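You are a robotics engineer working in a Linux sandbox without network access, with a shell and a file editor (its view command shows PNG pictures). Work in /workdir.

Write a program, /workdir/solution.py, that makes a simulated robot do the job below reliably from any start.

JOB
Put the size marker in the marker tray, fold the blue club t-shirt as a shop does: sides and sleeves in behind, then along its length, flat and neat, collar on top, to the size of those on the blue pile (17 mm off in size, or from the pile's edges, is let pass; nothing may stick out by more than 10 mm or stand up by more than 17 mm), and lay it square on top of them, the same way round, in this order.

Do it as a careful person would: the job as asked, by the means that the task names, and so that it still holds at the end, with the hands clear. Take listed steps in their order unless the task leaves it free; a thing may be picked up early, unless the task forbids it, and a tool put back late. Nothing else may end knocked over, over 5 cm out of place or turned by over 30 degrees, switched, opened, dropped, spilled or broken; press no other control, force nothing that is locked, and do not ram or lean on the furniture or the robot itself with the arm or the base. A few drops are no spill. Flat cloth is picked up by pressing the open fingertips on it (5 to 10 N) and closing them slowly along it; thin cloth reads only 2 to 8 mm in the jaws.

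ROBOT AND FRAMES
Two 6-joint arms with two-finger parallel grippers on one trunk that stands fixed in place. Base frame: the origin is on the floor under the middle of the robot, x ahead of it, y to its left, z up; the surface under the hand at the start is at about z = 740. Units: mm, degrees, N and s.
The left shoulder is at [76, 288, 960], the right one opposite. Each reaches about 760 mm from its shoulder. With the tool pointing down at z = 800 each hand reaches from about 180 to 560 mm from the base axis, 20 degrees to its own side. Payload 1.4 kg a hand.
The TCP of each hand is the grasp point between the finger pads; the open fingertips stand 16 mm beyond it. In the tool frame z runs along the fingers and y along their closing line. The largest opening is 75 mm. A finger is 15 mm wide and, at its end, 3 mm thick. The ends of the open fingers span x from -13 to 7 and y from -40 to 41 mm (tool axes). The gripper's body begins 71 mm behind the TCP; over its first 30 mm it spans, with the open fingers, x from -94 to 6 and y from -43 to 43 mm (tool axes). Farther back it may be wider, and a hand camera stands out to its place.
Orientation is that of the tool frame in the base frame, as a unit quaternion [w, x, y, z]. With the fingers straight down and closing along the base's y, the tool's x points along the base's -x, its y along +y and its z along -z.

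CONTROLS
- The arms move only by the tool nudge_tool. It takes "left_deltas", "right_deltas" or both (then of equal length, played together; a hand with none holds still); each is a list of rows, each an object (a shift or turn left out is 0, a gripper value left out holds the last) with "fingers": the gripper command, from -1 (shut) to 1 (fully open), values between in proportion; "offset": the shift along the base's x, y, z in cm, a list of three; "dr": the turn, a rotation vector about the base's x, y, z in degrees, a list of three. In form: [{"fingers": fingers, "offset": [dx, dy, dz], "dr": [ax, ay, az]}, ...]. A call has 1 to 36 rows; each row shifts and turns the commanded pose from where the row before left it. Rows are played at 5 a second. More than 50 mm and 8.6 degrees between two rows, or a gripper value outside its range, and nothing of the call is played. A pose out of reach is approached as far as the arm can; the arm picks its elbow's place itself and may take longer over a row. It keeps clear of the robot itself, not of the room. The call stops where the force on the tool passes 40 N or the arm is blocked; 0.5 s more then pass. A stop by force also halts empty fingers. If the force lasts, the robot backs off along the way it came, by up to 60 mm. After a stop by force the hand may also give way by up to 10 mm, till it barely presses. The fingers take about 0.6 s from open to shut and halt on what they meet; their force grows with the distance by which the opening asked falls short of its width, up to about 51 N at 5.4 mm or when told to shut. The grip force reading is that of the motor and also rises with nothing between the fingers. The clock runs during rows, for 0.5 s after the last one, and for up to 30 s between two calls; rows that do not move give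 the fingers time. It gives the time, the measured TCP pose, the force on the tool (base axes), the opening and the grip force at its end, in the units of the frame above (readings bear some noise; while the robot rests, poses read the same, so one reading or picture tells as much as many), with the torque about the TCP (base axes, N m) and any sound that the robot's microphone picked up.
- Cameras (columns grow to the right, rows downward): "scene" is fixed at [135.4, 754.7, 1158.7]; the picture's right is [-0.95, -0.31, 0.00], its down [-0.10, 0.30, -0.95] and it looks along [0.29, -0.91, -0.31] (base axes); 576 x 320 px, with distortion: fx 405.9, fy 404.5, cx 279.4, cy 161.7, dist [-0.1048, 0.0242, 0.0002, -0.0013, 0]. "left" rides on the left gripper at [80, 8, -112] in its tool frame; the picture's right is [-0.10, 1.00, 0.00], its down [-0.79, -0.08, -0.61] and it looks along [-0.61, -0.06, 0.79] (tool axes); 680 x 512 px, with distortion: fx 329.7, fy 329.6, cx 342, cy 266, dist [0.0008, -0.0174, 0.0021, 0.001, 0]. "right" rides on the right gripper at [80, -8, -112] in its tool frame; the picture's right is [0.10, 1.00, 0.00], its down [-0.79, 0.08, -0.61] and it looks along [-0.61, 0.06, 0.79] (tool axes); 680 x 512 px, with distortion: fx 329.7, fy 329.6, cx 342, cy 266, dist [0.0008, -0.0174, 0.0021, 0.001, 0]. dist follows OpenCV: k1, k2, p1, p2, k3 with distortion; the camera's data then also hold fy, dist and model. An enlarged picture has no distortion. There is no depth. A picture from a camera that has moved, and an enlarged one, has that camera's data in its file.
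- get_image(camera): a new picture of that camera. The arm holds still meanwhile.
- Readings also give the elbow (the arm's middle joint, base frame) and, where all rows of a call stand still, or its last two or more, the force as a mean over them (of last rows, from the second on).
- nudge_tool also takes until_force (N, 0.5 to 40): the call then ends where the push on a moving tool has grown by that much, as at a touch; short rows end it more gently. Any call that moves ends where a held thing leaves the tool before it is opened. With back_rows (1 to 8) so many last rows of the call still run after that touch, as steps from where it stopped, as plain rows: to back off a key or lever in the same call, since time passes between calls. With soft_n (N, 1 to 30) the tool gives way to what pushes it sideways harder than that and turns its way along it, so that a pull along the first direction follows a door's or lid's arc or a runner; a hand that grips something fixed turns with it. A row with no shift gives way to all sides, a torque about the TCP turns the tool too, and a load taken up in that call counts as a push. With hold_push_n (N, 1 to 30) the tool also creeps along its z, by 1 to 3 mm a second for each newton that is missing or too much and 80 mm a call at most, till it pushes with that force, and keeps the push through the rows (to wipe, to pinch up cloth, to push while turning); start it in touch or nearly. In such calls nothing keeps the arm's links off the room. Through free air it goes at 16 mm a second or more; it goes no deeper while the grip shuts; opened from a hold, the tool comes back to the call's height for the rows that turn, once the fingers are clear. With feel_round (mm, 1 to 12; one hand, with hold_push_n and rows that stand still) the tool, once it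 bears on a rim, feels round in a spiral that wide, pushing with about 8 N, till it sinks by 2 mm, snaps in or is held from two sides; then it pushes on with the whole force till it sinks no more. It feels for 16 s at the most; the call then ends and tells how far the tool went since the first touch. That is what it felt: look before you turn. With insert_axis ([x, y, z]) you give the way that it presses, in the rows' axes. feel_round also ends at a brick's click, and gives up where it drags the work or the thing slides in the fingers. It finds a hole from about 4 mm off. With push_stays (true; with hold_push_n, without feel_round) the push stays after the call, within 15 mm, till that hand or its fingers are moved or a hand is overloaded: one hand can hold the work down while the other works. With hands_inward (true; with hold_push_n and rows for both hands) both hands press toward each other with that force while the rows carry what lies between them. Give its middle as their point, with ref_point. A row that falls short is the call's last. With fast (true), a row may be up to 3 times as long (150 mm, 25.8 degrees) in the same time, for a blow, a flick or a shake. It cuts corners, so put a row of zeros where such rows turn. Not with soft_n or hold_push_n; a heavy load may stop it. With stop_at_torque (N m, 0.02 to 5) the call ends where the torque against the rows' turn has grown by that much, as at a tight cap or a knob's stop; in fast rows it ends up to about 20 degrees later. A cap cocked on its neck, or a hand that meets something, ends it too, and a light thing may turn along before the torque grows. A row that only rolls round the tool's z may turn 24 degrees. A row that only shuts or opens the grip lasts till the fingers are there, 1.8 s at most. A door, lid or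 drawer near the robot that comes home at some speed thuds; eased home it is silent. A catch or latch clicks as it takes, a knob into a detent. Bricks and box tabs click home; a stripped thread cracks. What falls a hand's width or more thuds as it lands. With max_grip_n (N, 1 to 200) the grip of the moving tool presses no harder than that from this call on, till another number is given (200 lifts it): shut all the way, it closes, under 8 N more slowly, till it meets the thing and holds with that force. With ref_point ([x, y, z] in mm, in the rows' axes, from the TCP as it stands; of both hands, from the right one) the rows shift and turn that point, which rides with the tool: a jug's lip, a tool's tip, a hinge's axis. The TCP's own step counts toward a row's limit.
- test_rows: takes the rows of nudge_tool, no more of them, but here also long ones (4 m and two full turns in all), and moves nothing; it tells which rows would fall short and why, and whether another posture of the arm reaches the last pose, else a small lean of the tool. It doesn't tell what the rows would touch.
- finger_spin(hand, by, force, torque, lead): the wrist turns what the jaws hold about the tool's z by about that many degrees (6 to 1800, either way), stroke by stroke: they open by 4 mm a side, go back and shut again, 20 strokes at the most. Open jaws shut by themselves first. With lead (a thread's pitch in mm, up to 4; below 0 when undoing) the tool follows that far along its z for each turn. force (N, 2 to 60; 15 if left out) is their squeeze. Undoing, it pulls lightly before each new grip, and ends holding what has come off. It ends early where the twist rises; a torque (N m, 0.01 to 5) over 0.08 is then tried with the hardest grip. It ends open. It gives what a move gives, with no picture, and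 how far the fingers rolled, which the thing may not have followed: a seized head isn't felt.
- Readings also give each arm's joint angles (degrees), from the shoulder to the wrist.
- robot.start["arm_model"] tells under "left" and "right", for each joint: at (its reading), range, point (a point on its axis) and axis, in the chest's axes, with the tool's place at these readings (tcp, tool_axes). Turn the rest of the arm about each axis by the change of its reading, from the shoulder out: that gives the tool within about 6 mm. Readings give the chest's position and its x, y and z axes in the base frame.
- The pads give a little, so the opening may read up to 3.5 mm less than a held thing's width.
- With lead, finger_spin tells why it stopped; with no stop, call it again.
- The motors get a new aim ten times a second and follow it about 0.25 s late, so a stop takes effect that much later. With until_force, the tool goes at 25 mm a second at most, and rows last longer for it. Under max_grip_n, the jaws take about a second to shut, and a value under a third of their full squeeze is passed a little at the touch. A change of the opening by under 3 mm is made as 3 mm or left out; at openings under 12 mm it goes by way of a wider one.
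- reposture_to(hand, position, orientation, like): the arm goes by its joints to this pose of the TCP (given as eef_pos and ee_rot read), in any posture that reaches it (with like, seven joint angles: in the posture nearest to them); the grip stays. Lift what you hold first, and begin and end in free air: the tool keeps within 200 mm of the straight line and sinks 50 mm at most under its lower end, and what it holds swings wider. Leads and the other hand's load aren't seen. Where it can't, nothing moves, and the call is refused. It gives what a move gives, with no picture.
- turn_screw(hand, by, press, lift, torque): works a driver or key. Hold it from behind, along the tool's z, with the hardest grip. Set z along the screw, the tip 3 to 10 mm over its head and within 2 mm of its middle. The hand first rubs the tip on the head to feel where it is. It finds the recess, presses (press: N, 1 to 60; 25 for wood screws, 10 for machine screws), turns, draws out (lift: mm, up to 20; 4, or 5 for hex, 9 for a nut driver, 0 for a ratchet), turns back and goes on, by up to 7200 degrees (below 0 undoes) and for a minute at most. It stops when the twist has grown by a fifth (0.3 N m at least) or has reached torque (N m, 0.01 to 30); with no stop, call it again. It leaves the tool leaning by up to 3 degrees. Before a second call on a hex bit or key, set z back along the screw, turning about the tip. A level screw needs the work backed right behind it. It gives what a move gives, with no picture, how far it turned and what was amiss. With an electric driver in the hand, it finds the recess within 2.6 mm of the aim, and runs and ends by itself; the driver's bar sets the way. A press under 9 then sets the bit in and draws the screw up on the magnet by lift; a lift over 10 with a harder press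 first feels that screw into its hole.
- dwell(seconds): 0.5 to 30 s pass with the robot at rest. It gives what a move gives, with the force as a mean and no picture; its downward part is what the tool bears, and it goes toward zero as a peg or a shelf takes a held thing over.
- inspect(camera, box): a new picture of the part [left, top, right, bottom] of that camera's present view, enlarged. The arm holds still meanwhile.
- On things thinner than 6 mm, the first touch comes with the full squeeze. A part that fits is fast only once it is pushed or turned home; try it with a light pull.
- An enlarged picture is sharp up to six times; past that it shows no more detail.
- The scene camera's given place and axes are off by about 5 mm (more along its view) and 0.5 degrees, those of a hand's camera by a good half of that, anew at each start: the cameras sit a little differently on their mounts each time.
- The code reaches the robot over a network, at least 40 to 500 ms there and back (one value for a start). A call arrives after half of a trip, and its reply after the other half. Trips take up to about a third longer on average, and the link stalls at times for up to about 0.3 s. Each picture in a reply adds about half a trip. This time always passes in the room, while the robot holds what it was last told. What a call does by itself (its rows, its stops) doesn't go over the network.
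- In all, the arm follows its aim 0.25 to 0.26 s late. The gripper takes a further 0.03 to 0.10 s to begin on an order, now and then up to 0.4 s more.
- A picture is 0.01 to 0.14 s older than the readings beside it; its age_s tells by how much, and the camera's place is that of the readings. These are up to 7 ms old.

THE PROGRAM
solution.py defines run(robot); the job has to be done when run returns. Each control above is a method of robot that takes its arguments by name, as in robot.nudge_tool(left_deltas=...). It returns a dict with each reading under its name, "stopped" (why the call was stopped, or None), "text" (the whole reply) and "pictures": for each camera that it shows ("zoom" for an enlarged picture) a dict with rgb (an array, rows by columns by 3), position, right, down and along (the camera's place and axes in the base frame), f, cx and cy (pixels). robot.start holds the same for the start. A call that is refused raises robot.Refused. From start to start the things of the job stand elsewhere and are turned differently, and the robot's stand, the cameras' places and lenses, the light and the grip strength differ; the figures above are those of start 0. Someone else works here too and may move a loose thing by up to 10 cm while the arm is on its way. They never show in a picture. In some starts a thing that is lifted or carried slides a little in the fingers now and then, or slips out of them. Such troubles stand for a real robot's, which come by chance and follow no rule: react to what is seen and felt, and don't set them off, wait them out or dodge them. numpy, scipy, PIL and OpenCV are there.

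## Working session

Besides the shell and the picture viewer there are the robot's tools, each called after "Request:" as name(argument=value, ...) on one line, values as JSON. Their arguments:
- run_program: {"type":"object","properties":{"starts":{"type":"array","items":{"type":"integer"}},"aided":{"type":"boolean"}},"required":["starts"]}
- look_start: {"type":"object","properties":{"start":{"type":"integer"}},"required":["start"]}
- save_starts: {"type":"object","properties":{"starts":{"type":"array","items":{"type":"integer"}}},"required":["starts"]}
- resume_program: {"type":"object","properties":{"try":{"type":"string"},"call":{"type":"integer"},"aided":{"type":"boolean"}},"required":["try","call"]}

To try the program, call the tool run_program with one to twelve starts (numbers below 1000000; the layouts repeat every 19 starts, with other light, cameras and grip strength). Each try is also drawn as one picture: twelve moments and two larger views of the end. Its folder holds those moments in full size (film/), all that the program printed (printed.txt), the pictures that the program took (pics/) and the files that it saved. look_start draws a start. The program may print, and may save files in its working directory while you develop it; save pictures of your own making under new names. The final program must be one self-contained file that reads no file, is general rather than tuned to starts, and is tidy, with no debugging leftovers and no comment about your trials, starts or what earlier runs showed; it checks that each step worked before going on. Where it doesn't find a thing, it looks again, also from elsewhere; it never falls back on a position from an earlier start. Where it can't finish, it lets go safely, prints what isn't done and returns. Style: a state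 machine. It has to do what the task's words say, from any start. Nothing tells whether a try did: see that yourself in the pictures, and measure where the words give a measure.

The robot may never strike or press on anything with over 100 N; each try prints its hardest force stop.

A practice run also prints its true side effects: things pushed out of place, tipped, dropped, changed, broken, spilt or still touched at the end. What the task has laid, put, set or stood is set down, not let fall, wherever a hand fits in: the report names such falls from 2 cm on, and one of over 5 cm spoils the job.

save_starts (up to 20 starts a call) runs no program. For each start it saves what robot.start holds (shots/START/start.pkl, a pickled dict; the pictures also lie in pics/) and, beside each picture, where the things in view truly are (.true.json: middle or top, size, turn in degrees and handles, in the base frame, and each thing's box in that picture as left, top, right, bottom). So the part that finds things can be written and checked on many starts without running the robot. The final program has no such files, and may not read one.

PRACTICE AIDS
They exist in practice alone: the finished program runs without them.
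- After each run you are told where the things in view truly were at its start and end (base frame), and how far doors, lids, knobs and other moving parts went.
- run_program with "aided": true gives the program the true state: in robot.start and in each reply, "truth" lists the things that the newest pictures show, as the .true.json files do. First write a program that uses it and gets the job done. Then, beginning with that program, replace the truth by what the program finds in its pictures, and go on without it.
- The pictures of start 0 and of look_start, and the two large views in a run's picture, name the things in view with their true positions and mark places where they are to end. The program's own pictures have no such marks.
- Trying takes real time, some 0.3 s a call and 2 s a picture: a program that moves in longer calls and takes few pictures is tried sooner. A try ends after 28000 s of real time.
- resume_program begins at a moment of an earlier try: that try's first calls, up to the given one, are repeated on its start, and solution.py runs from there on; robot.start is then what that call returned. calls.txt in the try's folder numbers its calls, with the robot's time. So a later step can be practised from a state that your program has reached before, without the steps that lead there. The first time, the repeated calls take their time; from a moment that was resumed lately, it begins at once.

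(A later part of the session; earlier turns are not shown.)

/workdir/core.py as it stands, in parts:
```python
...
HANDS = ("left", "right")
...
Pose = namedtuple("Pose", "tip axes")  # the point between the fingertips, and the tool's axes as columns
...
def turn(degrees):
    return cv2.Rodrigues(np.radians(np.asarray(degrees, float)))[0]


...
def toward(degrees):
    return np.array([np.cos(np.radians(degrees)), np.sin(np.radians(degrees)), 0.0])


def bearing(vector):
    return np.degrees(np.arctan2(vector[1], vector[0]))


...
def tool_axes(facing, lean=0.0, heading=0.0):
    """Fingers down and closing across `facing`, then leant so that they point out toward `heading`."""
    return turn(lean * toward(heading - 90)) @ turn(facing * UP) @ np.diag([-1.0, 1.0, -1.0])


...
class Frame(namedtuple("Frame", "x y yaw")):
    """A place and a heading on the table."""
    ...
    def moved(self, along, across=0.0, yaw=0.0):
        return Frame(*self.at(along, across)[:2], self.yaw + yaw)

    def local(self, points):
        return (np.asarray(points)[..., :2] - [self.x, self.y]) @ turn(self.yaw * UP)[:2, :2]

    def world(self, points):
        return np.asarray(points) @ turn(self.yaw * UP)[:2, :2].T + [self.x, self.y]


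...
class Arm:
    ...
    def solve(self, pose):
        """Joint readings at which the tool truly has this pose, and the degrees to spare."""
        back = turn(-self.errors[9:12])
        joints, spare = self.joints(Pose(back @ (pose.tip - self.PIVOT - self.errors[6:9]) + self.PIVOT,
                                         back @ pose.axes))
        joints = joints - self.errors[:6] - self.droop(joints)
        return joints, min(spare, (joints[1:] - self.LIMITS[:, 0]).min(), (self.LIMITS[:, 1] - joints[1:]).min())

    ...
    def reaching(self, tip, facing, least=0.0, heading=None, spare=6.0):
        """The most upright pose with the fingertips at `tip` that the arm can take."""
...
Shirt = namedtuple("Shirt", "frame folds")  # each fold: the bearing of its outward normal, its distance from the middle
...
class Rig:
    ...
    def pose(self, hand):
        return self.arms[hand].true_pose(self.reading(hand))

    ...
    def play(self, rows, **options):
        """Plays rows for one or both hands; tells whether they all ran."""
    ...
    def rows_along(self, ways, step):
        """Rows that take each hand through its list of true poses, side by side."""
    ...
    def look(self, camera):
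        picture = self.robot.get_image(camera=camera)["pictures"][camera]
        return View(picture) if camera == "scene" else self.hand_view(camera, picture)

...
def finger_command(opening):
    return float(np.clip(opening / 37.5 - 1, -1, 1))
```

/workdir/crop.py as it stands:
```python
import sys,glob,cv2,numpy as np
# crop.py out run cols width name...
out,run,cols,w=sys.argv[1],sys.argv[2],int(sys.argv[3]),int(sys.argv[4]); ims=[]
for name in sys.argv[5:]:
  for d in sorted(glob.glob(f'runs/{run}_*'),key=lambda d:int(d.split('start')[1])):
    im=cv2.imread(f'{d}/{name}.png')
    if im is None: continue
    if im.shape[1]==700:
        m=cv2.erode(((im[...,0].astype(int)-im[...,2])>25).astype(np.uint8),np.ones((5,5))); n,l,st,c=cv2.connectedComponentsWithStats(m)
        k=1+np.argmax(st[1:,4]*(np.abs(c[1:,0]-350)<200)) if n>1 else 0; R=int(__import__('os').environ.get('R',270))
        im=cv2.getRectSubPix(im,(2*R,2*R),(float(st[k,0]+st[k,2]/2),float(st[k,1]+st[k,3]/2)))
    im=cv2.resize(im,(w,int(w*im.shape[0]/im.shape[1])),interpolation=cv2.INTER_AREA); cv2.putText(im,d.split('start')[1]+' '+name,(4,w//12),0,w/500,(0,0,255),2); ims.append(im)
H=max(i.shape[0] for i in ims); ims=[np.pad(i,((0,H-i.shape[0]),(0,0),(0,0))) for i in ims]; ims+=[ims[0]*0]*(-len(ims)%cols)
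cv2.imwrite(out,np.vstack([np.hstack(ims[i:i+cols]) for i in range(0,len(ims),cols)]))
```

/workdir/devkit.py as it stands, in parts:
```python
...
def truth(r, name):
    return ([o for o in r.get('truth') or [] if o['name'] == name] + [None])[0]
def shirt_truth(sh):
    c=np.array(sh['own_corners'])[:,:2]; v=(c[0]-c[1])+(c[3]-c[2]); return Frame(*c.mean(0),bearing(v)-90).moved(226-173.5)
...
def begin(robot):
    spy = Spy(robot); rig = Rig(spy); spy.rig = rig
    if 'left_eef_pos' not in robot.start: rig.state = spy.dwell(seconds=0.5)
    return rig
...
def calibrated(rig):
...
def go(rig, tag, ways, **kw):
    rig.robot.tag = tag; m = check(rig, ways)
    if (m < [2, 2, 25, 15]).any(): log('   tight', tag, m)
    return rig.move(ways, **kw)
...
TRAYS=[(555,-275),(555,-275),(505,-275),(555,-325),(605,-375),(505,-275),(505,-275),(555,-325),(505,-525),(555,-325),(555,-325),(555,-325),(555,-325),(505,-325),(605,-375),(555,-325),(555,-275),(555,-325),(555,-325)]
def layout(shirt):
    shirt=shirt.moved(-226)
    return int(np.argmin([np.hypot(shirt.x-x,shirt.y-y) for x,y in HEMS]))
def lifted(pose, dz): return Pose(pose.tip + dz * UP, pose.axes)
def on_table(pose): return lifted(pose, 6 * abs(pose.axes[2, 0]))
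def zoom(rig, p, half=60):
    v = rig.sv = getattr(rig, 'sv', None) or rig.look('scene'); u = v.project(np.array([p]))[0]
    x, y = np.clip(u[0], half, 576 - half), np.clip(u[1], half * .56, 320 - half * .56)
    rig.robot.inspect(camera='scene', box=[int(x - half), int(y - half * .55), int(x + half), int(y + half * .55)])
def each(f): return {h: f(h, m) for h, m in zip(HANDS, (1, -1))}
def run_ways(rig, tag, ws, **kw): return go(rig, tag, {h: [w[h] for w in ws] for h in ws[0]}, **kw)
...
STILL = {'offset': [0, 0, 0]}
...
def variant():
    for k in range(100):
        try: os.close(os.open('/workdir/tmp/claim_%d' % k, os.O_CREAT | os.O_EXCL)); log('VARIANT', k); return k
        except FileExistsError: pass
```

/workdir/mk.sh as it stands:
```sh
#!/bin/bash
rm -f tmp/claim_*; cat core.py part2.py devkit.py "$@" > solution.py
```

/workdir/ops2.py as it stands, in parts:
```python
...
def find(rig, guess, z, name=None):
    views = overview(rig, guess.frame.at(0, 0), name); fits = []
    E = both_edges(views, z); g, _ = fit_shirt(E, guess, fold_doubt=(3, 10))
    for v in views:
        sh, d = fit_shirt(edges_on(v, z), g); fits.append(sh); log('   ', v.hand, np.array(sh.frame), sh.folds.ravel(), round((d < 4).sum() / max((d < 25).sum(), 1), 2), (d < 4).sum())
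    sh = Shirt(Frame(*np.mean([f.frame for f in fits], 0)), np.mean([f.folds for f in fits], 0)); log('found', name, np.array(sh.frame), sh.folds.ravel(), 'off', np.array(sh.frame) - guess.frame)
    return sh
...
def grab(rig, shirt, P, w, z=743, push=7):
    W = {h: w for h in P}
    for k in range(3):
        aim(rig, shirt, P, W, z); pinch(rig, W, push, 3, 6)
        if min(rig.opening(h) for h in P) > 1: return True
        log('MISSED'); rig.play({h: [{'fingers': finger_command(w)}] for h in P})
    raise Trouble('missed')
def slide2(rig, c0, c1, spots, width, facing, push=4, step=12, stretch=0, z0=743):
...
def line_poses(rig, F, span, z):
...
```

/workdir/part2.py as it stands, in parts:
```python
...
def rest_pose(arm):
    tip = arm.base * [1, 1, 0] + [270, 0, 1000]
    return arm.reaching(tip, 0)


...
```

View /workdir/tmp/s.png

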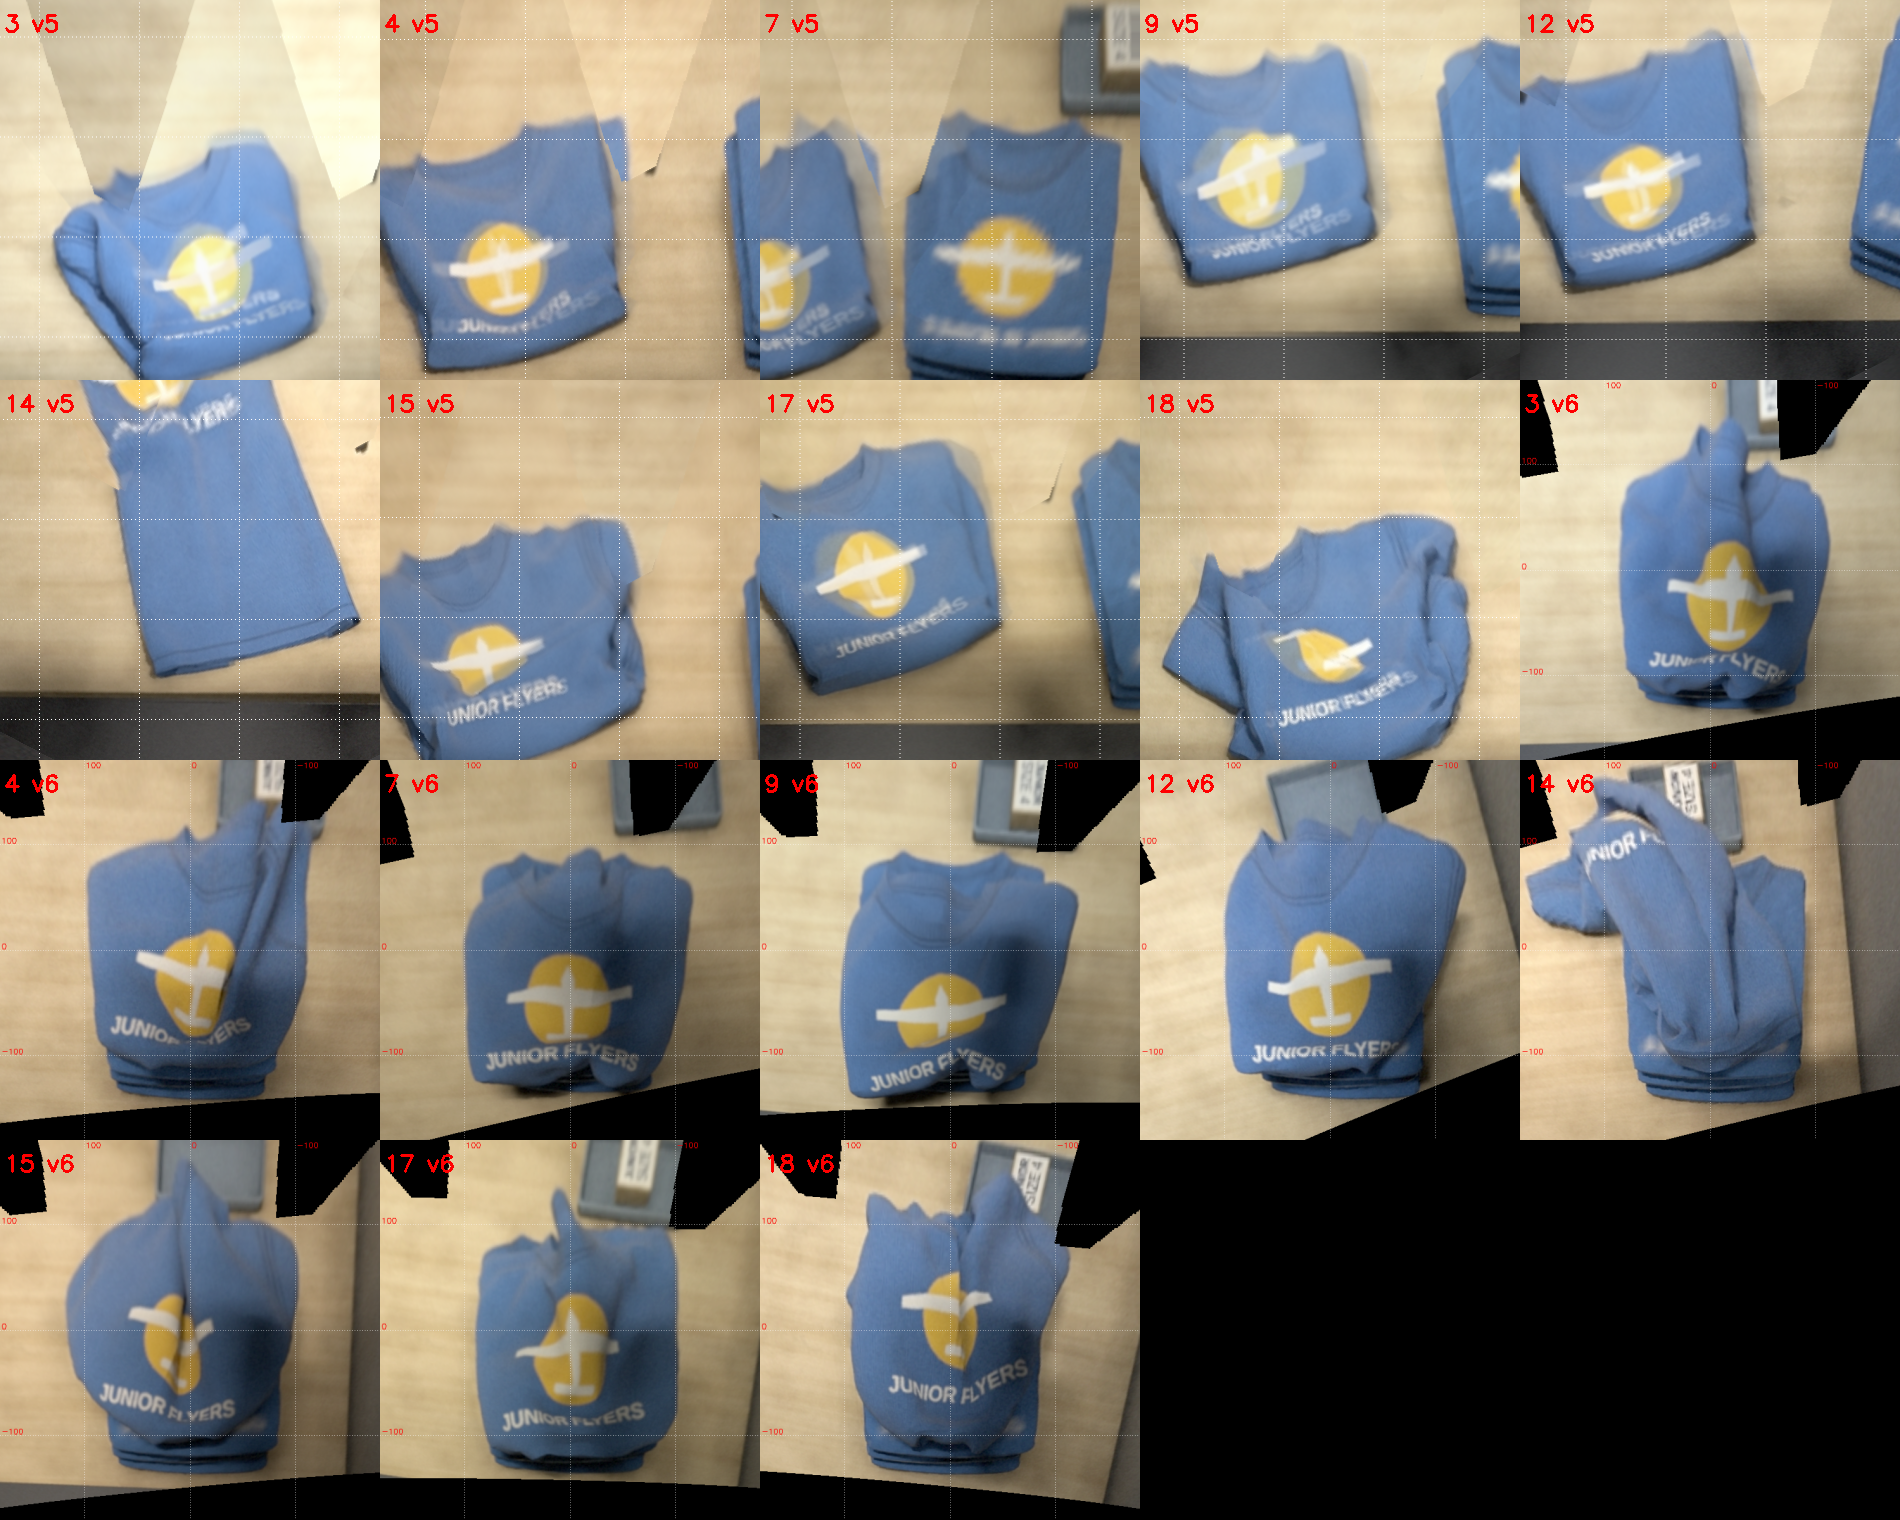

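```bash
cd /workdir && for s in 9 12 17 7; do echo == $s; grep -E "truth|pinch|\[lift\]" runs/013_start$s/log.txt | cut -c1-210 | awk '/pinch/{n++} n==3' | sed -n '1,3p;7,8p'; done; grep -h "pinch" runs/013_start{9,12,17,7}/log.txt | cut -c1-200 | grep -v "left': 36" | head -12
```

```text
== 9
61 [pinch {'left': 40, 'right': 40} push10 n3 wait6] t=134.1 rt=80  | l [446.7 107.1 744. ] F[-1  2 12] w6.7 g21.8 | r [482.   -5.7 742.8] F[ 1  1 13] w5.5 g11.1
   truth centre=[466, 50, 746] top_z=766 own_corners=[[255, 20, 742], [291, -85, 742], [554, 103, 745], [574, 27, 741]] lies_open=0.52 neck=[637, 116, 742]
64 [lift] t=138.1 rt=35  | l [474.8 133.7 984.4] F[ 0  0 -1] w6.4 g20.7 | r [516.8   2.7 979.9] F[ 1  1 -2] w4.9 g7.6
   truth centre=[505, 71, 894] top_z=996 own_corners=[[493, 108, 761], [510, 6, 764], [497, 26, 847], [503, 76, 848]] lies_open=0.11 neck=[535, 90, 806]
   truth centre=[364, 24, 756] top_z=780 own_corners=[[449, 102, 742], [467, -39, 751], [391, -12, 745], [398, 29, 752]] lies_open=0.28 neck=[463, 63, 751]
== 12
87 [pinch {'left': 56, 'right': 56} push7 n3 wait6] t=196.5 rt=126  | l [440.4 109.3 745.7] F[-2  3 10] w8.4 g9.3 | r [475.7 -10.9 744.1] F[-2 -2  8] w6.2 g36.6
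   truth centre=[457, 49, 747] top_z=770 own_corners=[[250, 22, 742], [322, -112, 742], [539, 109, 745], [565, 29, 741]] lies_open=0.5 neck=[624, 107, 742]
90 [lift] t=201.3 rt=25  | l [478.7 142.  987.2] F[ 1  0 -1] w8.1 g8.1 | r [522.1  -2.1 982. ] F[ 0  1 -2] w5.9 g35.6
   truth centre=[500, 73, 901] top_z=1005 own_corners=[[479, 122, 773], [510, -13, 783], [509, 70, 847], [507, 58, 855]] lies_open=0.11 neck=[520, 92, 807]
   truth centre=[356, 26, 755] top_z=786 own_corners=[[440, 114, 747], [456, -36, 742], [417, 22, 748], [401, 31, 745]] lies_open=0.28 neck=[453, 62, 747]
== 17
60 [pinch {'left': 40, 'right': 40} push7 n3 wait6] t=143.3 rt=90  | l [424.1 129.8 745.1] F[-1  2  9] w4.7 g54.1 | r [468.5  -7.2 742.5] F[2 0 8] w5.9 g19.3
   truth centre=[464, 65, 746] top_z=765 own_corners=[[248, 37, 742], [295, -75, 741], [548, 134, 745], [577, 54, 741]] lies_open=0.52 neck=[635, 136, 742]
63 [lift] t=147.9 rt=72  | l [434.6 148.9 986.6] F[ 1 -1 -2] w4.3 g53.5 | r [497.   -8.4 982. ] F[ 1  1 -2] w4.3 g54.0
   truth centre=[474, 71, 892] top_z=998 own_corners=[[441, 146, 768], [505, -29, 787], [460, 57, 833], [448, 74, 840]] lies_open=0.12 neck=[493, 97, 790]
   truth centre=[349, 19, 754] top_z=780 own_corners=[[404, 137, 752], [450, -51, 743], [397, 28, 745], [384, 46, 745]] lies_open=0.32 neck=[446, 74, 742]
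== 7
87 [pinch {'left': 56, 'right': 56} push7 n3 wait6] t=173.9 rt=38  | l [437.3 122.9 744.4] F[-1  2 10] w5.0 g51.1 | r [483.3 -11.7 743.7] F[-1 -1  7] w4.2 g56.5
   truth centre=[451, 54, 746] top_z=772 own_corners=[[241, 30, 742], [281, -71, 741], [546, 105, 745], [562, 33, 741]] lies_open=0.51 neck=[617, 119, 742]
90 [lift] t=178.2 rt=35  | l [476.1 145.  983.8] F[ 1  0 -2] w4.8 g49.1 | r [523.   -5.2 980.6] F[ 0  0 -1] w4.2 g56.5
   truth centre=[492, 73, 897] top_z=1004 own_corners=[[462, 133, 763], [492, -5, 773], [504, 53, 846], [492, 63, 841]] lies_open=0.13 neck=[518, 87, 806]
   truth centre=[348, 28, 757] top_z=792 own_corners=[[427, 126, 747], [451, -35, 751], [401, 13, 745], [398, 44, 745]] lies_open=0.28 neck=[445, 62, 749]
61 [pinch {'left': 40, 'right': 40} push10 n3 wait6] t=134.1 rt=80  | l [446.7 107.1 744. ] F[-1  2 12] w6.7 g21.8 | r [482.   -5.7 742.8] F[ 1  1 13] w5.5 g11.1
80 [pinch {'right': 70} push7 n3 wait6] t=167.5 rt=60  | r [310.5  16.8 743.3] F[2 1 8] w7.8 g23.5
87 [pinch {'left': 56, 'right': 56} push7 n3 wait6] t=196.5 rt=126  | l [440.4 109.3 745.7] F[-2  3 10] w8.4 g9.3 | r [475.7 -10.9 744.1] F[-2 -2  8] w6.2 g36.6
106 [pinch {'right': 44} push7 n3 wait6] t=234.3 rt=48  | r [285.5  20.9 740.7] F[0 1 9] w6.2 g14.8
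60 [pinch {'left': 40, 'right': 40} push7 n3 wait6] t=143.3 rt=90  | l [424.1 129.8 745.1] F[-1  2  9] w4.7 g54.1 | r [468.5  -7.2 742.5] F[2 0 8] w5.9 g19.3
79 [pinch {'right': 36} push7 n3 wait6] t=179.1 rt=57  | r [271.7   3.3 742.7] F[-1 -1  9] w6.2 g19.1
87 [pinch {'left': 56, 'right': 56} push7 n3 wait6] t=173.9 rt=38  | l [437.3 122.9 744.4] F[-1  2 10] w5.0 g51.1 | r [483.3 -11.7 743.7] F[-1 -1  7] w4.2 g56.5
106 [pinch {'right': 70} push7 n3 wait6] t=204.2 rt=29  | r [295.1  17.  742.5] F[0 0 8] w5.3 g57.1
```

```bash
cd /workdir
cat > ops3.py <<'E'
def pitched(arm, tip, axes, heading, least=0, spare=6):
    best = (-999, None)
    for t in np.arange(least, 70, 3):
        P = Pose(np.array(tip, float), turn(t * toward(heading - 90)) @ axes); s = arm.solve(P)[1]
        if s > spare: return P
        best = max(best, (s, P), key=lambda i: i[0])
    return best[1]
def flip(rig, shirt, W, w=36, h=350, near=240, far=590, pull=8, SL=186, SH=-214, step=22):
    F = shirt.frame.moved((SL + SH) / 2, W); span = SL - SH
    grab(rig, shirt, line_poses(rig, F, span, 743), w)
    l, r = rig.pose('left').tip, rig.pose('right').tip; F = Frame(*((l + r) / 2)[:2], bearing(l - r)); span = np.linalg.norm(l - r)
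    def at(x, z, p=pull): return line_poses(rig, Frame(x, F.y, 90 if z > 200 or x > F.x + 80 else F.yaw), span + p, 743 + z)
    run_ways(rig, 'lift', [at(F.x + 10, 25), at(F.x + 50, 150), at(F.x - 20, h - 40), at(near, h)], step=step); rig.look('scene')
    run_ways(rig, 'lay', [at(near + 35, h - 25), at(far - 150, 150), at(far - 40, 45, pull / 2), at(far - 5, 14, 0)], step=step - 4)
    rig.robot.tag = 'open'; rig.play(each(lambda h, m: [{'fingers': finger_command(22)}] * 2))
    run_ways(rig, 'off', [at(far + 6, 34, 0), at(far + 6, 80, 0)], step=15)
    return Shirt(Frame(far - W + 5, F.y, 90).moved(-(SL + SH) / 2), [(-90, W)])
def over(rig, shirt, W, w=30, arc=.75, skew=0, sleeve=(104, 247), hem=(-208, 160), step=14):
    F = shirt.frame; spots = {'left': np.array(sleeve, float), 'right': np.array(hem, float)}; n = toward(90 + skew)[:2]
    def at(a, dz=0, more=0):
        out = {}
        for h, m in zip(HANDS, (1, -1)):
            r = spots[h] @ n - W; p = spots[h] - n * (r * (1 - np.cos(np.radians(a))) + more)
            out[h] = pitched(rig.arms[h], F.at(*p, 743 + dz + arc * r * np.sin(np.radians(a)) + 12 * min(a / 60, 1)), tool_axes(F.yaw - 90 - m * 90), F.yaw - 90)
        return out
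    P = grab(rig, shirt, at(0), w)
    run_ways(rig, 'over', [at(a) for a in (20, 45, 70, 95, 120, 145, 165, 180)], step=step); rig.look('scene')
    rig.robot.tag = 'open'; rig.play(each(lambda h, m: [{'fingers': finger_command(22)}] * 2))
    run_ways(rig, 'off', [at(180, 8, 16), at(180, 70, 20)], step=15)
    return Shirt(F, list(shirt.folds) + [(90 + skew, W - 4)])
def vee(rig, F, half, z, leans=(30, 16), least=0):
    return each(lambda h, m: on_table(pitched(rig.arms[h], F.at(0, m * half, z), tool_axes(F.yaw - m * 90, leans[m < 0], F.yaw - m * 90), F.yaw, least)))
def roll(rig, shirt, w=40, S=200, inset=22, path='high', land=205, pull=5, drag=150):
    (a1, w1), (a2, w2) = shirt.folds[:2]; F = shirt.frame.moved(S, (w2 - w1) / 2, (a1 + a2) / 2 + 180); half = (w1 + w2) / 2 - inset; D = S + land
    def at(d, z, p=pull): return vee(rig, F.moved(d), half + p / 2, 745 + z)
    grab(rig, shirt, at(0, 0, 0), w, 746); rig.look('left')
    if path == 'high':
        run_ways(rig, 'lift', [at(10, 25), at(110, 130), at(150, 205), at(165 - drag, 205)], step=18); rig.look('scene'); D -= drag + 12
        run_ways(rig, 'lay', [at(D - 150, 170), at(D - 50, 75), at(D, 20, 0)], step=16)
    else:
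        run_ways(rig, 'lift', [at(10, 25), at(110, 100), at(200, path)], step=18); rig.look('scene')
        run_ways(rig, 'lay', [at(300, path * .8), at(D - 30, 50), at(D, 20, 0)], step=16)
    rig.look('scene'); rig.robot.tag = 'open'; rig.play(each(lambda h, m: [{'fingers': finger_command(26)}] * 2))
    run_ways(rig, 'off', [at(D + 18, 30, 0), at(D + 18, 90, 0)], step=15)
    return Shirt(Frame(*F.moved(D - S)[:2], F.yaw), [(90, (w1 + w2) / 2), (-90, (w1 + w2) / 2), (180, 10)])
def stroke(rig, hand, a, b, push=10, w=0):
    A = rig.arms[hand]; f = bearing(a - A.base); P, Q = A.reaching(a, f, 10), A.reaching(b, f, 10)
    go(rig, 'above', {hand: [lifted(P, 90), lifted(P, 45)]}, openings={hand: w}); go(rig, 'near', {hand: P}, step=12)
    rig.robot.tag = 'stroke'; rig.play({hand: [STILL] * 6 + rig.rows_along({hand: [Q]}, 12)[hand]}, hold_push_n=push); go(rig, 'up', {hand: lifted(rig.pose(hand), 70)})
E
cat > e12.py <<'E'
def run(robot):
    V=variant(); rig=begin(robot); S=calibrated(rig); L=layout(S); edge=TRAYS[L][0]-380; left_edge=TRAYS[L][1]+775; A=rig.arms
    T=shirt_truth(truth(robot.start,'blue club t-shirt'))
    def mine(o): return Frame(*S.world(T.local(o['centre'])),o['yaw']+90+S.yaw-T.yaw)
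    go(rig,'rest',{h:rest_pose(A[h]) for h in HANDS})
    things=robot.start['truth']; pile=mine(max([o for o in things if o['name']=='folded club t-shirt'],key=lambda o:o['centre'][2]))
    goal=Frame(450,min(max(pile.y+95+290,80),left_edge-270),88)
    slide2(rig,S,goal,{'left':np.array((150,100)),'right':np.array((-170,-110))},40,{'left':-40,'right':-20},4,12,8)
    sh=find(rig,Shirt(goal._replace(yaw=83),[]),743,'v1')
    sh=flip(rig,sh,88)
    sh=find(rig,sh,745,'v2')
    sh=over(rig,sh,189+4-sh.folds[0][1],skew=sh.folds[0][0]+90,arc=[.75,.55][V%2])
    sh=find(rig,sh,747,'v3'); zoom(rig,sh.frame.at(0,0),90)
    goal=Frame(max(455,edge+235),30,178)
    slide2(rig,sh.frame,goal,{'left':np.array((130,-30)),'right':np.array((-130,30))},40,{'left':-150,'right':-130},4,12,5,748)
    sh=find(rig,Shirt(goal._replace(yaw=173),sh.folds),747,'v4')
    sh=roll(rig,sh,path=['high','high',120,160][V%4])
    sh=find(rig,sh,752,'v5'); F=sh.frame; zoom(rig,F.at(100,0),55)
    go(rig,'rest',{h:rest_pose(A[h]) for h in HANDS})
    if V%2:
        stroke(rig,'left',F.at(8,0,752),F.at(8,85,752)); go(rig,'rest',{'left':rest_pose(A['left'])}); zoom(rig,F.at(100,0),55)
        stroke(rig,'right',F.at(8,0,752),F.at(8,-85,752)); go(rig,'rest',{'right':rest_pose(A['right'])}); zoom(rig,F.at(100,0),55)
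        find(rig,sh,752,'v6')
E
./mk.sh ops2.py ops3.py e12.py && python3 fake.py 0,4,7,9 0 && grep -E "===|tight|check" tmp/dry/log.txt; python3 fake.py 4,7 2 && grep -E "===|tight" tmp/dry/log.txt
```

```text
=== layout 0
   check [ 10.   15.  195.1  68.8]
   check [ 27.9  12.2 120.4  65.4]
=== layout 4
   tight above [ -4.8  14.6 226.2  94.6]
   check [ 10.9  10.6 234.8  91.8]
   check [ 26.6  10.4 120.2  70.1]
=== layout 7
   check [ 14.2  14.1 195.   49.6]
   tight above [ 16.2 -20.1 115.  113.6]
   tight near [ 25.3 -10.4 113.  104.1]
   check [ 30.1   7.2 117.2  65.4]
=== layout 9
   tight above [ -4.7  14.8 164.7  62.1]
   check [ 15.4  14.1 184.3  54.5]
   tight above [ 14.7 -10.5 129.9 157.3]
   check [ 28.8  11.8 120.4  65.4]
=== layout 4
   tight above [ -4.8  14.6 226.2  94.6]
=== layout 7
   tight above [ 16.2 -20.1 115.  113.6]
   tight near [ 25.3 -10.4 113.  104.1]
```

```bash
cd /workdir && sed -i "s/{'left':-150,'right':-130}/{'left':-150,'right':-112}/; s/'right':np.array((-130,30))/'right':np.array((-130,45))/" e12.py && ./mk.sh ops2.py ops3.py e12.py && python3 fake.py 0,3,4,7,9,12,14,15,17,18 1 && grep -E "===|tight|check" tmp/dry/log.txt | tr '\n' ' ' | sed 's/===/\n/g'; grep -B3 -A3 "tight above" tmp/dry/log.txt | sed -n 1,14p
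```

```text
 layout 0    check [ 10.   15.  195.1  68.8]    check [ 27.9  10.6 132.1  65.4] 
 layout 3    tight above [-10.1  14.8 151.4  49.4]    check [ 11.   12.6 168.6  40.1]    tight above [ 14.9  -9.1 133.7 157.7]    check [ 28.9  13.5 132.4  65.4] 
 layout 4    tight above [ -4.8  14.6 226.2  94.6]    check [ 10.9  10.6 234.8  91.8]    check [ 26.6  11.  131.9  70.2] 
 layout 7    check [ 14.2  14.1 195.   49.6]    tight above [ 16.2 -11.4 135.2 140. ]    check [ 30.1  12.4 133.3  65.4] 
 layout 9    tight above [ -4.7  14.8 164.7  62.1]    check [ 15.4  14.1 184.3  54.5]    tight above [ 14.7 -12.  133.4 152.2]    check [ 28.8  10.5 132.3  65.4] 
 layout 12    check [ 14.5  13.3 230.4 100.8]    check [ 27.2  11.9 131.9  65.4] 
 layout 14    tight above [ -9.1  14.6 242.  112.8]    check [ 13.9  11.8 243.6 110.1]    check [ 26.2  11.  131.7  70.2] 
 layout 15    tight above [ -9.4  14.6 229.4  94.1]    check [ 11.9  11.8 237.9  91.7]    check [ 26.3  11.6 131.7  65.4] 
 layout 17    tight above [ -8.   14.8 213.6  60.9]    check [ 15.1  10.4 222.6  56.3]    tight up [ 51.2   1.1 275.5 111.6]    check [ 27.5  11.3 131.9  65.4] 
 layout 18    tight above [ -8.5  14.9 201.9  52.2]    check [ 15.3  10.9 211.5  45.5]    check [ 27.5  11.4 131.9  65.4] === layout 3
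1 [rest] t=0.0 rt=0  | l [ 330.  300. 1000.] F[ 0  1 -1] w74.9 g0.1 | r [ 330. -300. 1000.] F[ 0  0 -1] w74.9 g0.1
     ! 
   tight above [-10.1  14.8 151.4  49.4]
2 [above] t=0.0 rt=0  | l [639.3 204.8 767. ] F[ 0  1 -1] w40.0 g0.1 | r [295.7  36.2 767. ] F[ 0  0 -1] w40.0 g0.1
     ! 
3 [near] t=0.0 rt=0  | l [639.3 204.8 744. ] F[ 0  1 -1] w40.0 g0.1 | r [295.7  36.2 744. ] F[ 0  0 -1] w40.0 g0.1
--
    left [507.  139.8  90. ] [-90.  88.  90. 101.] 1.0 5
    right [507.  139.8  90. ] [-90.  88.  90. 101.] 1.0 5
found v3 [507.  139.8  90. ] [-90.  88.  90. 101.] off [0. 0. 0.]
   tight above [ 14.9  -9.1 133.7 157.7]
39 [above] t=0.0 rt=0  | l [536.9 269.8 772. ] F[ 0  1 -1] w40.0 g0.1 | r [461.9   9.8 772. ] F[ 0  0 -1] w40.0 g0.1
     ! 
```

Request:
run_program(starts=[0,3,4,7,9,12,15,17], aided=true)

```text
start 0: the program crashed; ended at 104 s after 45 calls; force stops 0; side effects: cs tee is still touched; picture: runs/014_start0/film.png
truly, at the start (base frame, mm): size marker middle [284.0, -279.0, 812.0], turned -88.0 degrees; tray top [555.0, -275.0, 744.0], turned -90.0 degrees; blue club t-shirt middle [505.0, 131.0, 742.0], its own corners (two of the hem, then the upper outer ends) [[273.0, 297.0, 742.0], [274.0, -36.0, 742.0], [621.0, -121.0, 743.0], [619.0, 384.0, 743.0]], the middle of its top edge [708.0, 132.0, 742.0], 100% lying open; folded club t-shirt middle [330.0, -278.0, 792.0], turned -88.0 degrees; folded club t-shirt middle [337.0, -271.0, 771.0], turned -87.0 degrees; folded club t-shirt middle [331.0, -279.0, 750.0], turned -90.0 degrees; marker tray middle [555.0, -275.0, 748.0], turned -90.0 degrees
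truly, at the end (base frame, mm): size marker middle [284.0, -279.0, 812.0], turned -88.0 degrees; tray top [555.0, -275.0, 744.0], turned -90.0 degrees; blue club t-shirt middle [465.0, 126.0, 745.0], its own corners (two of the hem, then the upper outer ends) [[487.0, -101.0, 758.0], [349.0, -89.0, 742.0], [323.0, 214.0, 742.0], [419.0, 249.0, 746.0]], the middle of its top edge [507.0, 324.0, 742.0], 69% lying open; folded club t-shirt middle [337.0, -271.0, 771.0], turned -87.0 degrees; folded club t-shirt middle [331.0, -279.0, 750.0], turned -90.0 degrees; folded club t-shirt middle [330.0, -278.0, 792.0], turned -88.0 degrees; marker tray middle [555.0, -275.0, 748.0], turned -90.0 degrees
Traceback (most recent call last):
  File "solution.py", line 855, in run
    sh=over(rig,sh,189+4-sh.folds[0][1],skew=sh.folds[0][0]+90,arc=[.75,.55][V%2])
  File "solution.py", line 820, in over
    P = grab(rig, shirt, at(0), w)
  File "solution.py", line 728, in grab
    raise Trouble('missed')
<run_path>.Trouble: missed

start 3: the program ran to its end; ended at 132 s after 65 calls; force stops 0; side effects: none; picture: runs/014_start3/film.png
truly, at the start (base frame, mm): size marker middle [292.0, -254.0, 812.0], turned -92.0 degrees; tray top [555.0, -325.0, 744.0], turned -90.0 degrees; blue club t-shirt middle [484.0, 123.0, 742.0], its own corners (two of the hem, then the upper outer ends) [[275.0, 318.0, 742.0], [234.0, -13.0, 742.0], [566.0, -141.0, 743.0], [629.0, 359.0, 743.0]], the middle of its top edge [685.0, 98.0, 742.0], 100% lying open; folded club t-shirt middle [337.0, -256.0, 792.0], turned -92.0 degrees; folded club t-shirt middle [343.0, -252.0, 771.0], turned -90.0 degrees; folded club t-shirt middle [337.0, -260.0, 750.0], turned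 -93.0 degrees; marker tray middle [555.0, -325.0, 748.0], turned -90.0 degrees
truly, at the end (base frame, mm): size marker middle [292.0, -254.0, 812.0], turned -92.0 degrees; tray top [555.0, -325.0, 744.0], turned -90.0 degrees; blue club t-shirt middle [436.0, 26.0, 747.0], its own corners (two of the hem, then the upper outer ends) [[661.0, 34.0, 759.0], [656.0, 4.0, 759.0], [343.0, 79.0, 753.0], [321.0, -43.0, 748.0]], the middle of its top edge [238.0, 33.0, 742.0], 48% lying open; folded club t-shirt middle [337.0, -256.0, 792.0], turned -92.0 degrees; folded club t-shirt middle [343.0, -252.0, 771.0], turned -90.0 degrees; folded club t-shirt middle [337.0, -260.0, 750.0], turned -93.0 degrees; marker tray middle [555.0, -325.0, 748.0], turned -90.0 degrees

start 4: the program crashed; ended at 105 s after 45 calls; force stops 0; side effects: cs tee is still touched; picture: runs/014_start4/film.png
truly, at the start (base frame, mm): size marker middle [328.0, -300.0, 812.0], turned -87.0 degrees; tray top [605.0, -375.0, 744.0], turned -90.0 degrees; blue club t-shirt middle [513.0, 96.0, 742.0], its own corners (two of the hem, then the upper outer ends) [[259.0, 225.0, 742.0], [309.0, -104.0, 742.0], [665.0, -136.0, 743.0], [588.0, 363.0, 743.0]], the middle of its top edge [714.0, 127.0, 742.0], 100% lying open; folded club t-shirt middle [373.0, -299.0, 792.0], turned -87.0 degrees; folded club t-shirt middle [381.0, -291.0, 771.0], turned -86.0 degrees; folded club t-shirt middle [376.0, -300.0, 750.0], turned -89.0 degrees; marker tray middle [605.0, -375.0, 748.0], turned -90.0 degrees
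truly, at the end (base frame, mm): tray top [605.0, -375.0, 744.0], turned -90.0 degrees; blue club t-shirt middle [475.0, 92.0, 745.0], its own corners (two of the hem, then the upper outer ends) [[501.0, -135.0, 754.0], [364.0, -127.0, 744.0], [331.0, 201.0, 741.0], [426.0, 210.0, 746.0]], the middle of its top edge [515.0, 289.0, 742.0], 70% lying open; folded club t-shirt middle [381.0, -291.0, 771.0], turned -86.0 degrees; folded club t-shirt middle [376.0, -300.0, 750.0], turned -89.0 degrees; folded club t-shirt middle [373.0, -299.0, 792.0], turned -87.0 degrees; marker tray middle [605.0, -375.0, 748.0], turned -90.0 degrees
Traceback (most recent call last):
  File "solution.py", line 855, in run
    sh=over(rig,sh,189+4-sh.folds[0][1],skew=sh.folds[0][0]+90,arc=[.75,.55][V%2])
  File "solution.py", line 820, in over
    P = grab(rig, shirt, at(0), w)
  File "solution.py", line 728, in grab
    raise Trouble('missed')
<run_path>.Trouble: missed

start 7: the program crashed; ended at 95 s after 45 calls; force stops 0; side effects: cs tee is still touched; picture: runs/014_start7/film.png
truly, at the start (base frame, mm): size marker middle [295.0, -206.0, 812.0], turned -95.0 degrees; tray top [555.0, -325.0, 744.0], turned -90.0 degrees; blue club t-shirt middle [477.0, 132.0, 742.0], its own corners (two of the hem, then the upper outer ends) [[234.0, 281.0, 742.0], [259.0, -51.0, 742.0], [610.0, -111.0, 743.0], [573.0, 393.0, 743.0]], the middle of its top edge [679.0, 148.0, 742.0], 100% lying open; folded club t-shirt middle [340.0, -211.0, 792.0], turned -95.0 degrees; folded club t-shirt middle [346.0, -209.0, 771.0], turned -94.0 degrees; folded club t-shirt middle [340.0, -217.0, 750.0], turned -96.0 degrees; marker tray middle [555.0, -325.0,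 748.0], turned -90.0 degrees
truly, at the end (base frame, mm): size marker middle [295.0, -206.0, 812.0], turned -95.0 degrees; tray top [555.0, -325.0, 744.0], turned -90.0 degrees; blue club t-shirt middle [469.0, 179.0, 745.0], its own corners (two of the hem, then the upper outer ends) [[508.0, -48.0, 759.0], [366.0, -43.0, 742.0], [321.0, 268.0, 741.0], [416.0, 295.0, 747.0]], the middle of its top edge [504.0, 377.0, 742.0], 71% lying open; folded club t-shirt middle [346.0, -209.0, 771.0], turned -94.0 degrees; folded club t-shirt middle [340.0, -217.0, 750.0], turned -96.0 degrees; folded club t-shirt middle [340.0, -211.0, 792.0], turned -95.0 degrees; marker tray middle [555.0, -325.0, 748.0], turned -90.0 degrees
Traceback (most recent call last):
  File "solution.py", line 855, in run
    sh=over(rig,sh,189+4-sh.folds[0][1],skew=sh.folds[0][0]+90,arc=[.75,.55][V%2])
  File "solution.py", line 820, in over
    P = grab(rig, shirt, at(0), w)
  File "solution.py", line 728, in grab
    raise Trouble('missed')
<run_path>.Trouble: missed

start 9: the program ran to its end; ended at 165 s after 80 calls; force stops 0; side effects: none; picture: runs/014_start9/film.png
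truly, at the start (base frame, mm): size marker middle [297.0, -262.0, 812.0], turned -86.0 degrees; tray top [555.0, -325.0, 744.0], turned -90.0 degrees; blue club t-shirt middle [500.0, 104.0, 742.0], its own corners (two of the hem, then the upper outer ends) [[292.0, 299.0, 742.0], [249.0, -31.0, 742.0], [581.0, -161.0, 743.0], [647.0, 339.0, 743.0]], the middle of its top edge [701.0, 78.0, 742.0], 100% lying open; folded club t-shirt middle [342.0, -259.0, 792.0], turned -85.0 degrees; folded club t-shirt middle [349.0, -250.0, 771.0], turned -84.0 degrees; folded club t-shirt middle [344.0, -258.0, 750.0], turned -87.0 degrees; marker tray middle [555.0, -325.0, 748.0], turned -90.0 degrees
truly, at the end (base frame, mm): size marker middle [297.0, -262.0, 812.0], turned -86.0 degrees; tray top [555.0, -325.0, 744.0], turned -90.0 degrees; blue club t-shirt middle [423.0, 17.0, 753.0], its own corners (two of the hem, then the upper outer ends) [[536.0, 10.0, 752.0], [523.0, -52.0, 757.0], [372.0, -73.0, 755.0], [444.0, 70.0, 748.0]], the middle of its top edge [521.0, 12.0, 753.0], 28% lying open; folded club t-shirt middle [342.0, -259.0, 792.0], turned -85.0 degrees; folded club t-shirt middle [349.0, -250.0, 771.0], turned -84.0 degrees; folded club t-shirt middle [344.0, -258.0, 750.0], turned -87.0 degrees

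start 12: the program ran to its end; ended at 179 s after 78 calls; force stops 0; side effects: none; picture: runs/014_start12/film.png
truly, at the start (base frame, mm): size marker middle [303.0, -279.0, 812.0], turned -105.0 degrees; tray top [555.0, -325.0, 744.0], turned -90.0 degrees; blue club t-shirt middle [525.0, 110.0, 742.0], its own corners (two of the hem, then the upper outer ends) [[274.0, 245.0, 742.0], [317.0, -86.0, 742.0], [672.0, -126.0, 743.0], [606.0, 375.0, 743.0]], the middle of its top edge [726.0, 136.0, 742.0], 100% lying open; folded club t-shirt middle [346.0, -291.0, 792.0], turned -105.0 degrees; folded club t-shirt middle [352.0, -293.0, 771.0], turned -104.0 degrees; folded club t-shirt middle [344.0, -296.0, 750.0], turned -106.0 degrees; marker tray middle [555.0, -325.0, 748.0], turned -90.0 degrees
truly, at the end (base frame, mm): size marker middle [303.0, -279.0, 812.0], turned -105.0 degrees; tray top [555.0, -325.0, 744.0], turned -90.0 degrees; blue club t-shirt middle [425.0, 19.0, 755.0], its own corners (two of the hem, then the upper outer ends) [[540.0, 16.0, 748.0], [529.0, -8.0, 754.0], [409.0, -15.0, 752.0], [396.0, 5.0, 748.0]], the middle of its top edge [518.0, 16.0, 751.0], 27% lying open; folded club t-shirt middle [346.0, -291.0, 792.0], turned -105.0 degrees; folded club t-shirt middle [352.0, -293.0, 771.0], turned -104.0 degrees; folded club t-shirt middle [344.0, -296.0, 750.0], turned -106.0 degrees; marker tray middle [555.0, -325.0, 748.0], turned -90.0 degrees

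start 15: the program crashed; ended at 111 s after 44 calls; force stops 0; side effects: cs tee is still touched; picture: runs/014_start15/film.png
truly, at the start (base frame, mm): size marker middle [282.0, -316.0, 812.0], turned -88.0 degrees; tray top [555.0, -325.0, 744.0], turned -90.0 degrees; blue club t-shirt middle [506.0, 99.0, 742.0], its own corners (two of the hem, then the upper outer ends) [[246.0, 216.0, 742.0], [313.0, -110.0, 742.0], [669.0, -125.0, 743.0], [568.0, 369.0, 743.0]], the middle of its top edge [705.0, 140.0, 742.0], 100% lying open; folded club t-shirt middle [327.0, -315.0, 792.0], turned -88.0 degrees; folded club t-shirt middle [335.0, -307.0, 771.0], turned -86.0 degrees; folded club t-shirt middle [329.0, -316.0, 750.0], turned -89.0 degrees; marker tray middle [555.0, -325.0, 748.0], turned -90.0 degrees
truly, at the end (base frame, mm): size marker middle [282.0, -316.0, 812.0], turned -88.0 degrees; tray top [555.0, -325.0, 744.0], turned -90.0 degrees; blue club t-shirt middle [485.0, 90.0, 745.0], its own corners (two of the hem, then the upper outer ends) [[510.0, -138.0, 755.0], [384.0, -126.0, 749.0], [343.0, 200.0, 741.0], [438.0, 209.0, 747.0]], the middle of its top edge [523.0, 287.0, 742.0], 69% lying open; folded club t-shirt middle [335.0, -307.0, 771.0], turned -86.0 degrees; folded club t-shirt middle [329.0, -316.0, 750.0], turned -89.0 degrees; folded club t-shirt middle [327.0, -315.0, 792.0], turned -88.0 degrees; marker tray middle [555.0, -325.0, 748.0], turned -90.0 degrees
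Traceback (most recent call last):
  File "solution.py", line 855, in run
    sh=over(rig,sh,189+4-sh.folds[0][1],skew=sh.folds[0][0]+90,arc=[.75,.55][V%2])
  File "solution.py", line 820, in over
    P = grab(rig, shirt, at(0), w)
  File "solution.py", line 728, in grab
    raise Trouble('missed')
<run_path>.Trouble: missed

start 17: the program crashed; ended at 126 s after 59 calls; force stops 0; side effects: cs tee is still touched; picture: runs/014_start17/film.png
truly, at the start (base frame, mm): size marker middle [289.0, -290.0, 812.0], turned -82.0 degrees; tray top [555.0, -325.0, 744.0], turned -90.0 degrees; blue club t-shirt middle [470.0, 109.0, 742.0], its own corners (two of the hem, then the upper outer ends) [[211.0, 228.0, 742.0], [274.0, -98.0, 742.0], [631.0, -117.0, 743.0], [534.0, 378.0, 743.0]], the middle of its top edge [669.0, 148.0, 742.0], 100% lying open; folded club t-shirt middle [334.0, -285.0, 792.0], turned -82.0 degrees; folded club t-shirt middle [340.0, -274.0, 771.0], turned -81.0 degrees; folded club t-shirt middle [336.0, -282.0, 750.0], turned -84.0 degrees; marker tray middle [555.0, -325.0, 748.0], turned -90.0 degrees
truly, at the end (base frame, mm): size marker middle [289.0, -290.0, 812.0], turned -82.0 degrees; tray top [555.0, -325.0, 744.0], turned -90.0 degrees; blue club t-shirt middle [423.0, 251.0, 754.0], its own corners (two of the hem, then the upper outer ends) [[218.0, 238.0, 750.0], [482.0, 142.0, 742.0], [311.0, 321.0, 753.0], [460.0, 278.0, 759.0]], the middle of its top edge [539.0, 327.0, 742.0], 41% lying open; folded club t-shirt middle [340.0, -274.0, 771.0], turned -81.0 degrees; folded club t-shirt middle [336.0, -282.0, 750.0], turned -84.0 degrees; folded club t-shirt middle [334.0, -285.0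, 792.0], turned -82.0 degrees; marker tray middle [555.0, -325.0, 748.0], turned -90.0 degrees
Traceback (most recent call last):
  File "solution.py", line 855, in run
    sh=over(rig,sh,189+4-sh.folds[0][1],skew=sh.folds[0][0]+90,arc=[.75,.55][V%2])
  File "solution.py", line 820, in over
    P = grab(rig, shirt, at(0), w)
  File "solution.py", line 728, in grab
    raise Trouble('missed')
<run_path>.Trouble: missed
```

```bash
cd /workdir && R=280 python3 crop.py tmp/s.png 014 6 320 v2 v3 v4 v5 v6 2>/dev/null; grep -E "hover |aim|pinch|MISS" runs/014_start0/log.txt | cut -c1-200 | tail -14
```

```text
MISSED
30 [pinch {'left': 30, 'right': 30} push7 n3 wait6] t=72.4 rt=10  | l [293.4 222.6 738.1] F[ 1 -1  4] w29.9 g0.1 | r [372.4 -79.8 741.5] F[1 2 9] w29.3 g0.1
    hover left [ 5.  -0.2  0. ] 132 57
    hover right [-8.2  4.4  0. ] 164 147
    aim (array([289.6, 227. , 743. ]), array([-1.5, -0.1,  2.1])) (array([365. , -79.9, 743. ]), array([-1.8,  0. ,  2.9]))
36 [pinch {'left': 30, 'right': 30} push7 n3 wait6] t=89.6 rt=77  | l [290.6 227.2 737.4] F[ 0 -2  8] w0.0 g38.3 | r [368.8 -80.  741.2] F[1 0 8] w2.5 g20.5
MISSED
37 [pinch {'left': 30, 'right': 30} push7 n3 wait6] t=90.7 rt=7  | l [302.  227.1 737.8] F[ 4 -1  9] w29.7 g0.2 | r [363.6 -82.1 741.1] F[-2  2 11] w29.5 g0.0
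    hover left [6.5 0.3 0. ] 118 54
    hover right [-14.8   2.9   0. ] 158 140
    aim (array([291.1, 227.5, 743. ]), array([ 1.3, -0.8,  2.3])) (array([358.4, -81.4, 743. ]), array([-0.1,  1.7,  2.3]))
43 [pinch {'left': 30, 'right': 30} push7 n3 wait6] t=102.4 rt=50  | l [292.7 227.2 737. ] F[-1 -3  9] w0.0 g39.5 | r [364.9 -79.8 741. ] F[-1  0  9] w2.9 g20.4
MISSED
44 [pinch {'left': 30, 'right': 30} push7 n3 wait6] t=103.5 rt=12  | l [304.8 227.1 738.1] F[ 2 -2 10] w29.9 g0.1 | r [360.6 -81.3 741.2] F[ 1  1 10] w29.9 g0.1
```

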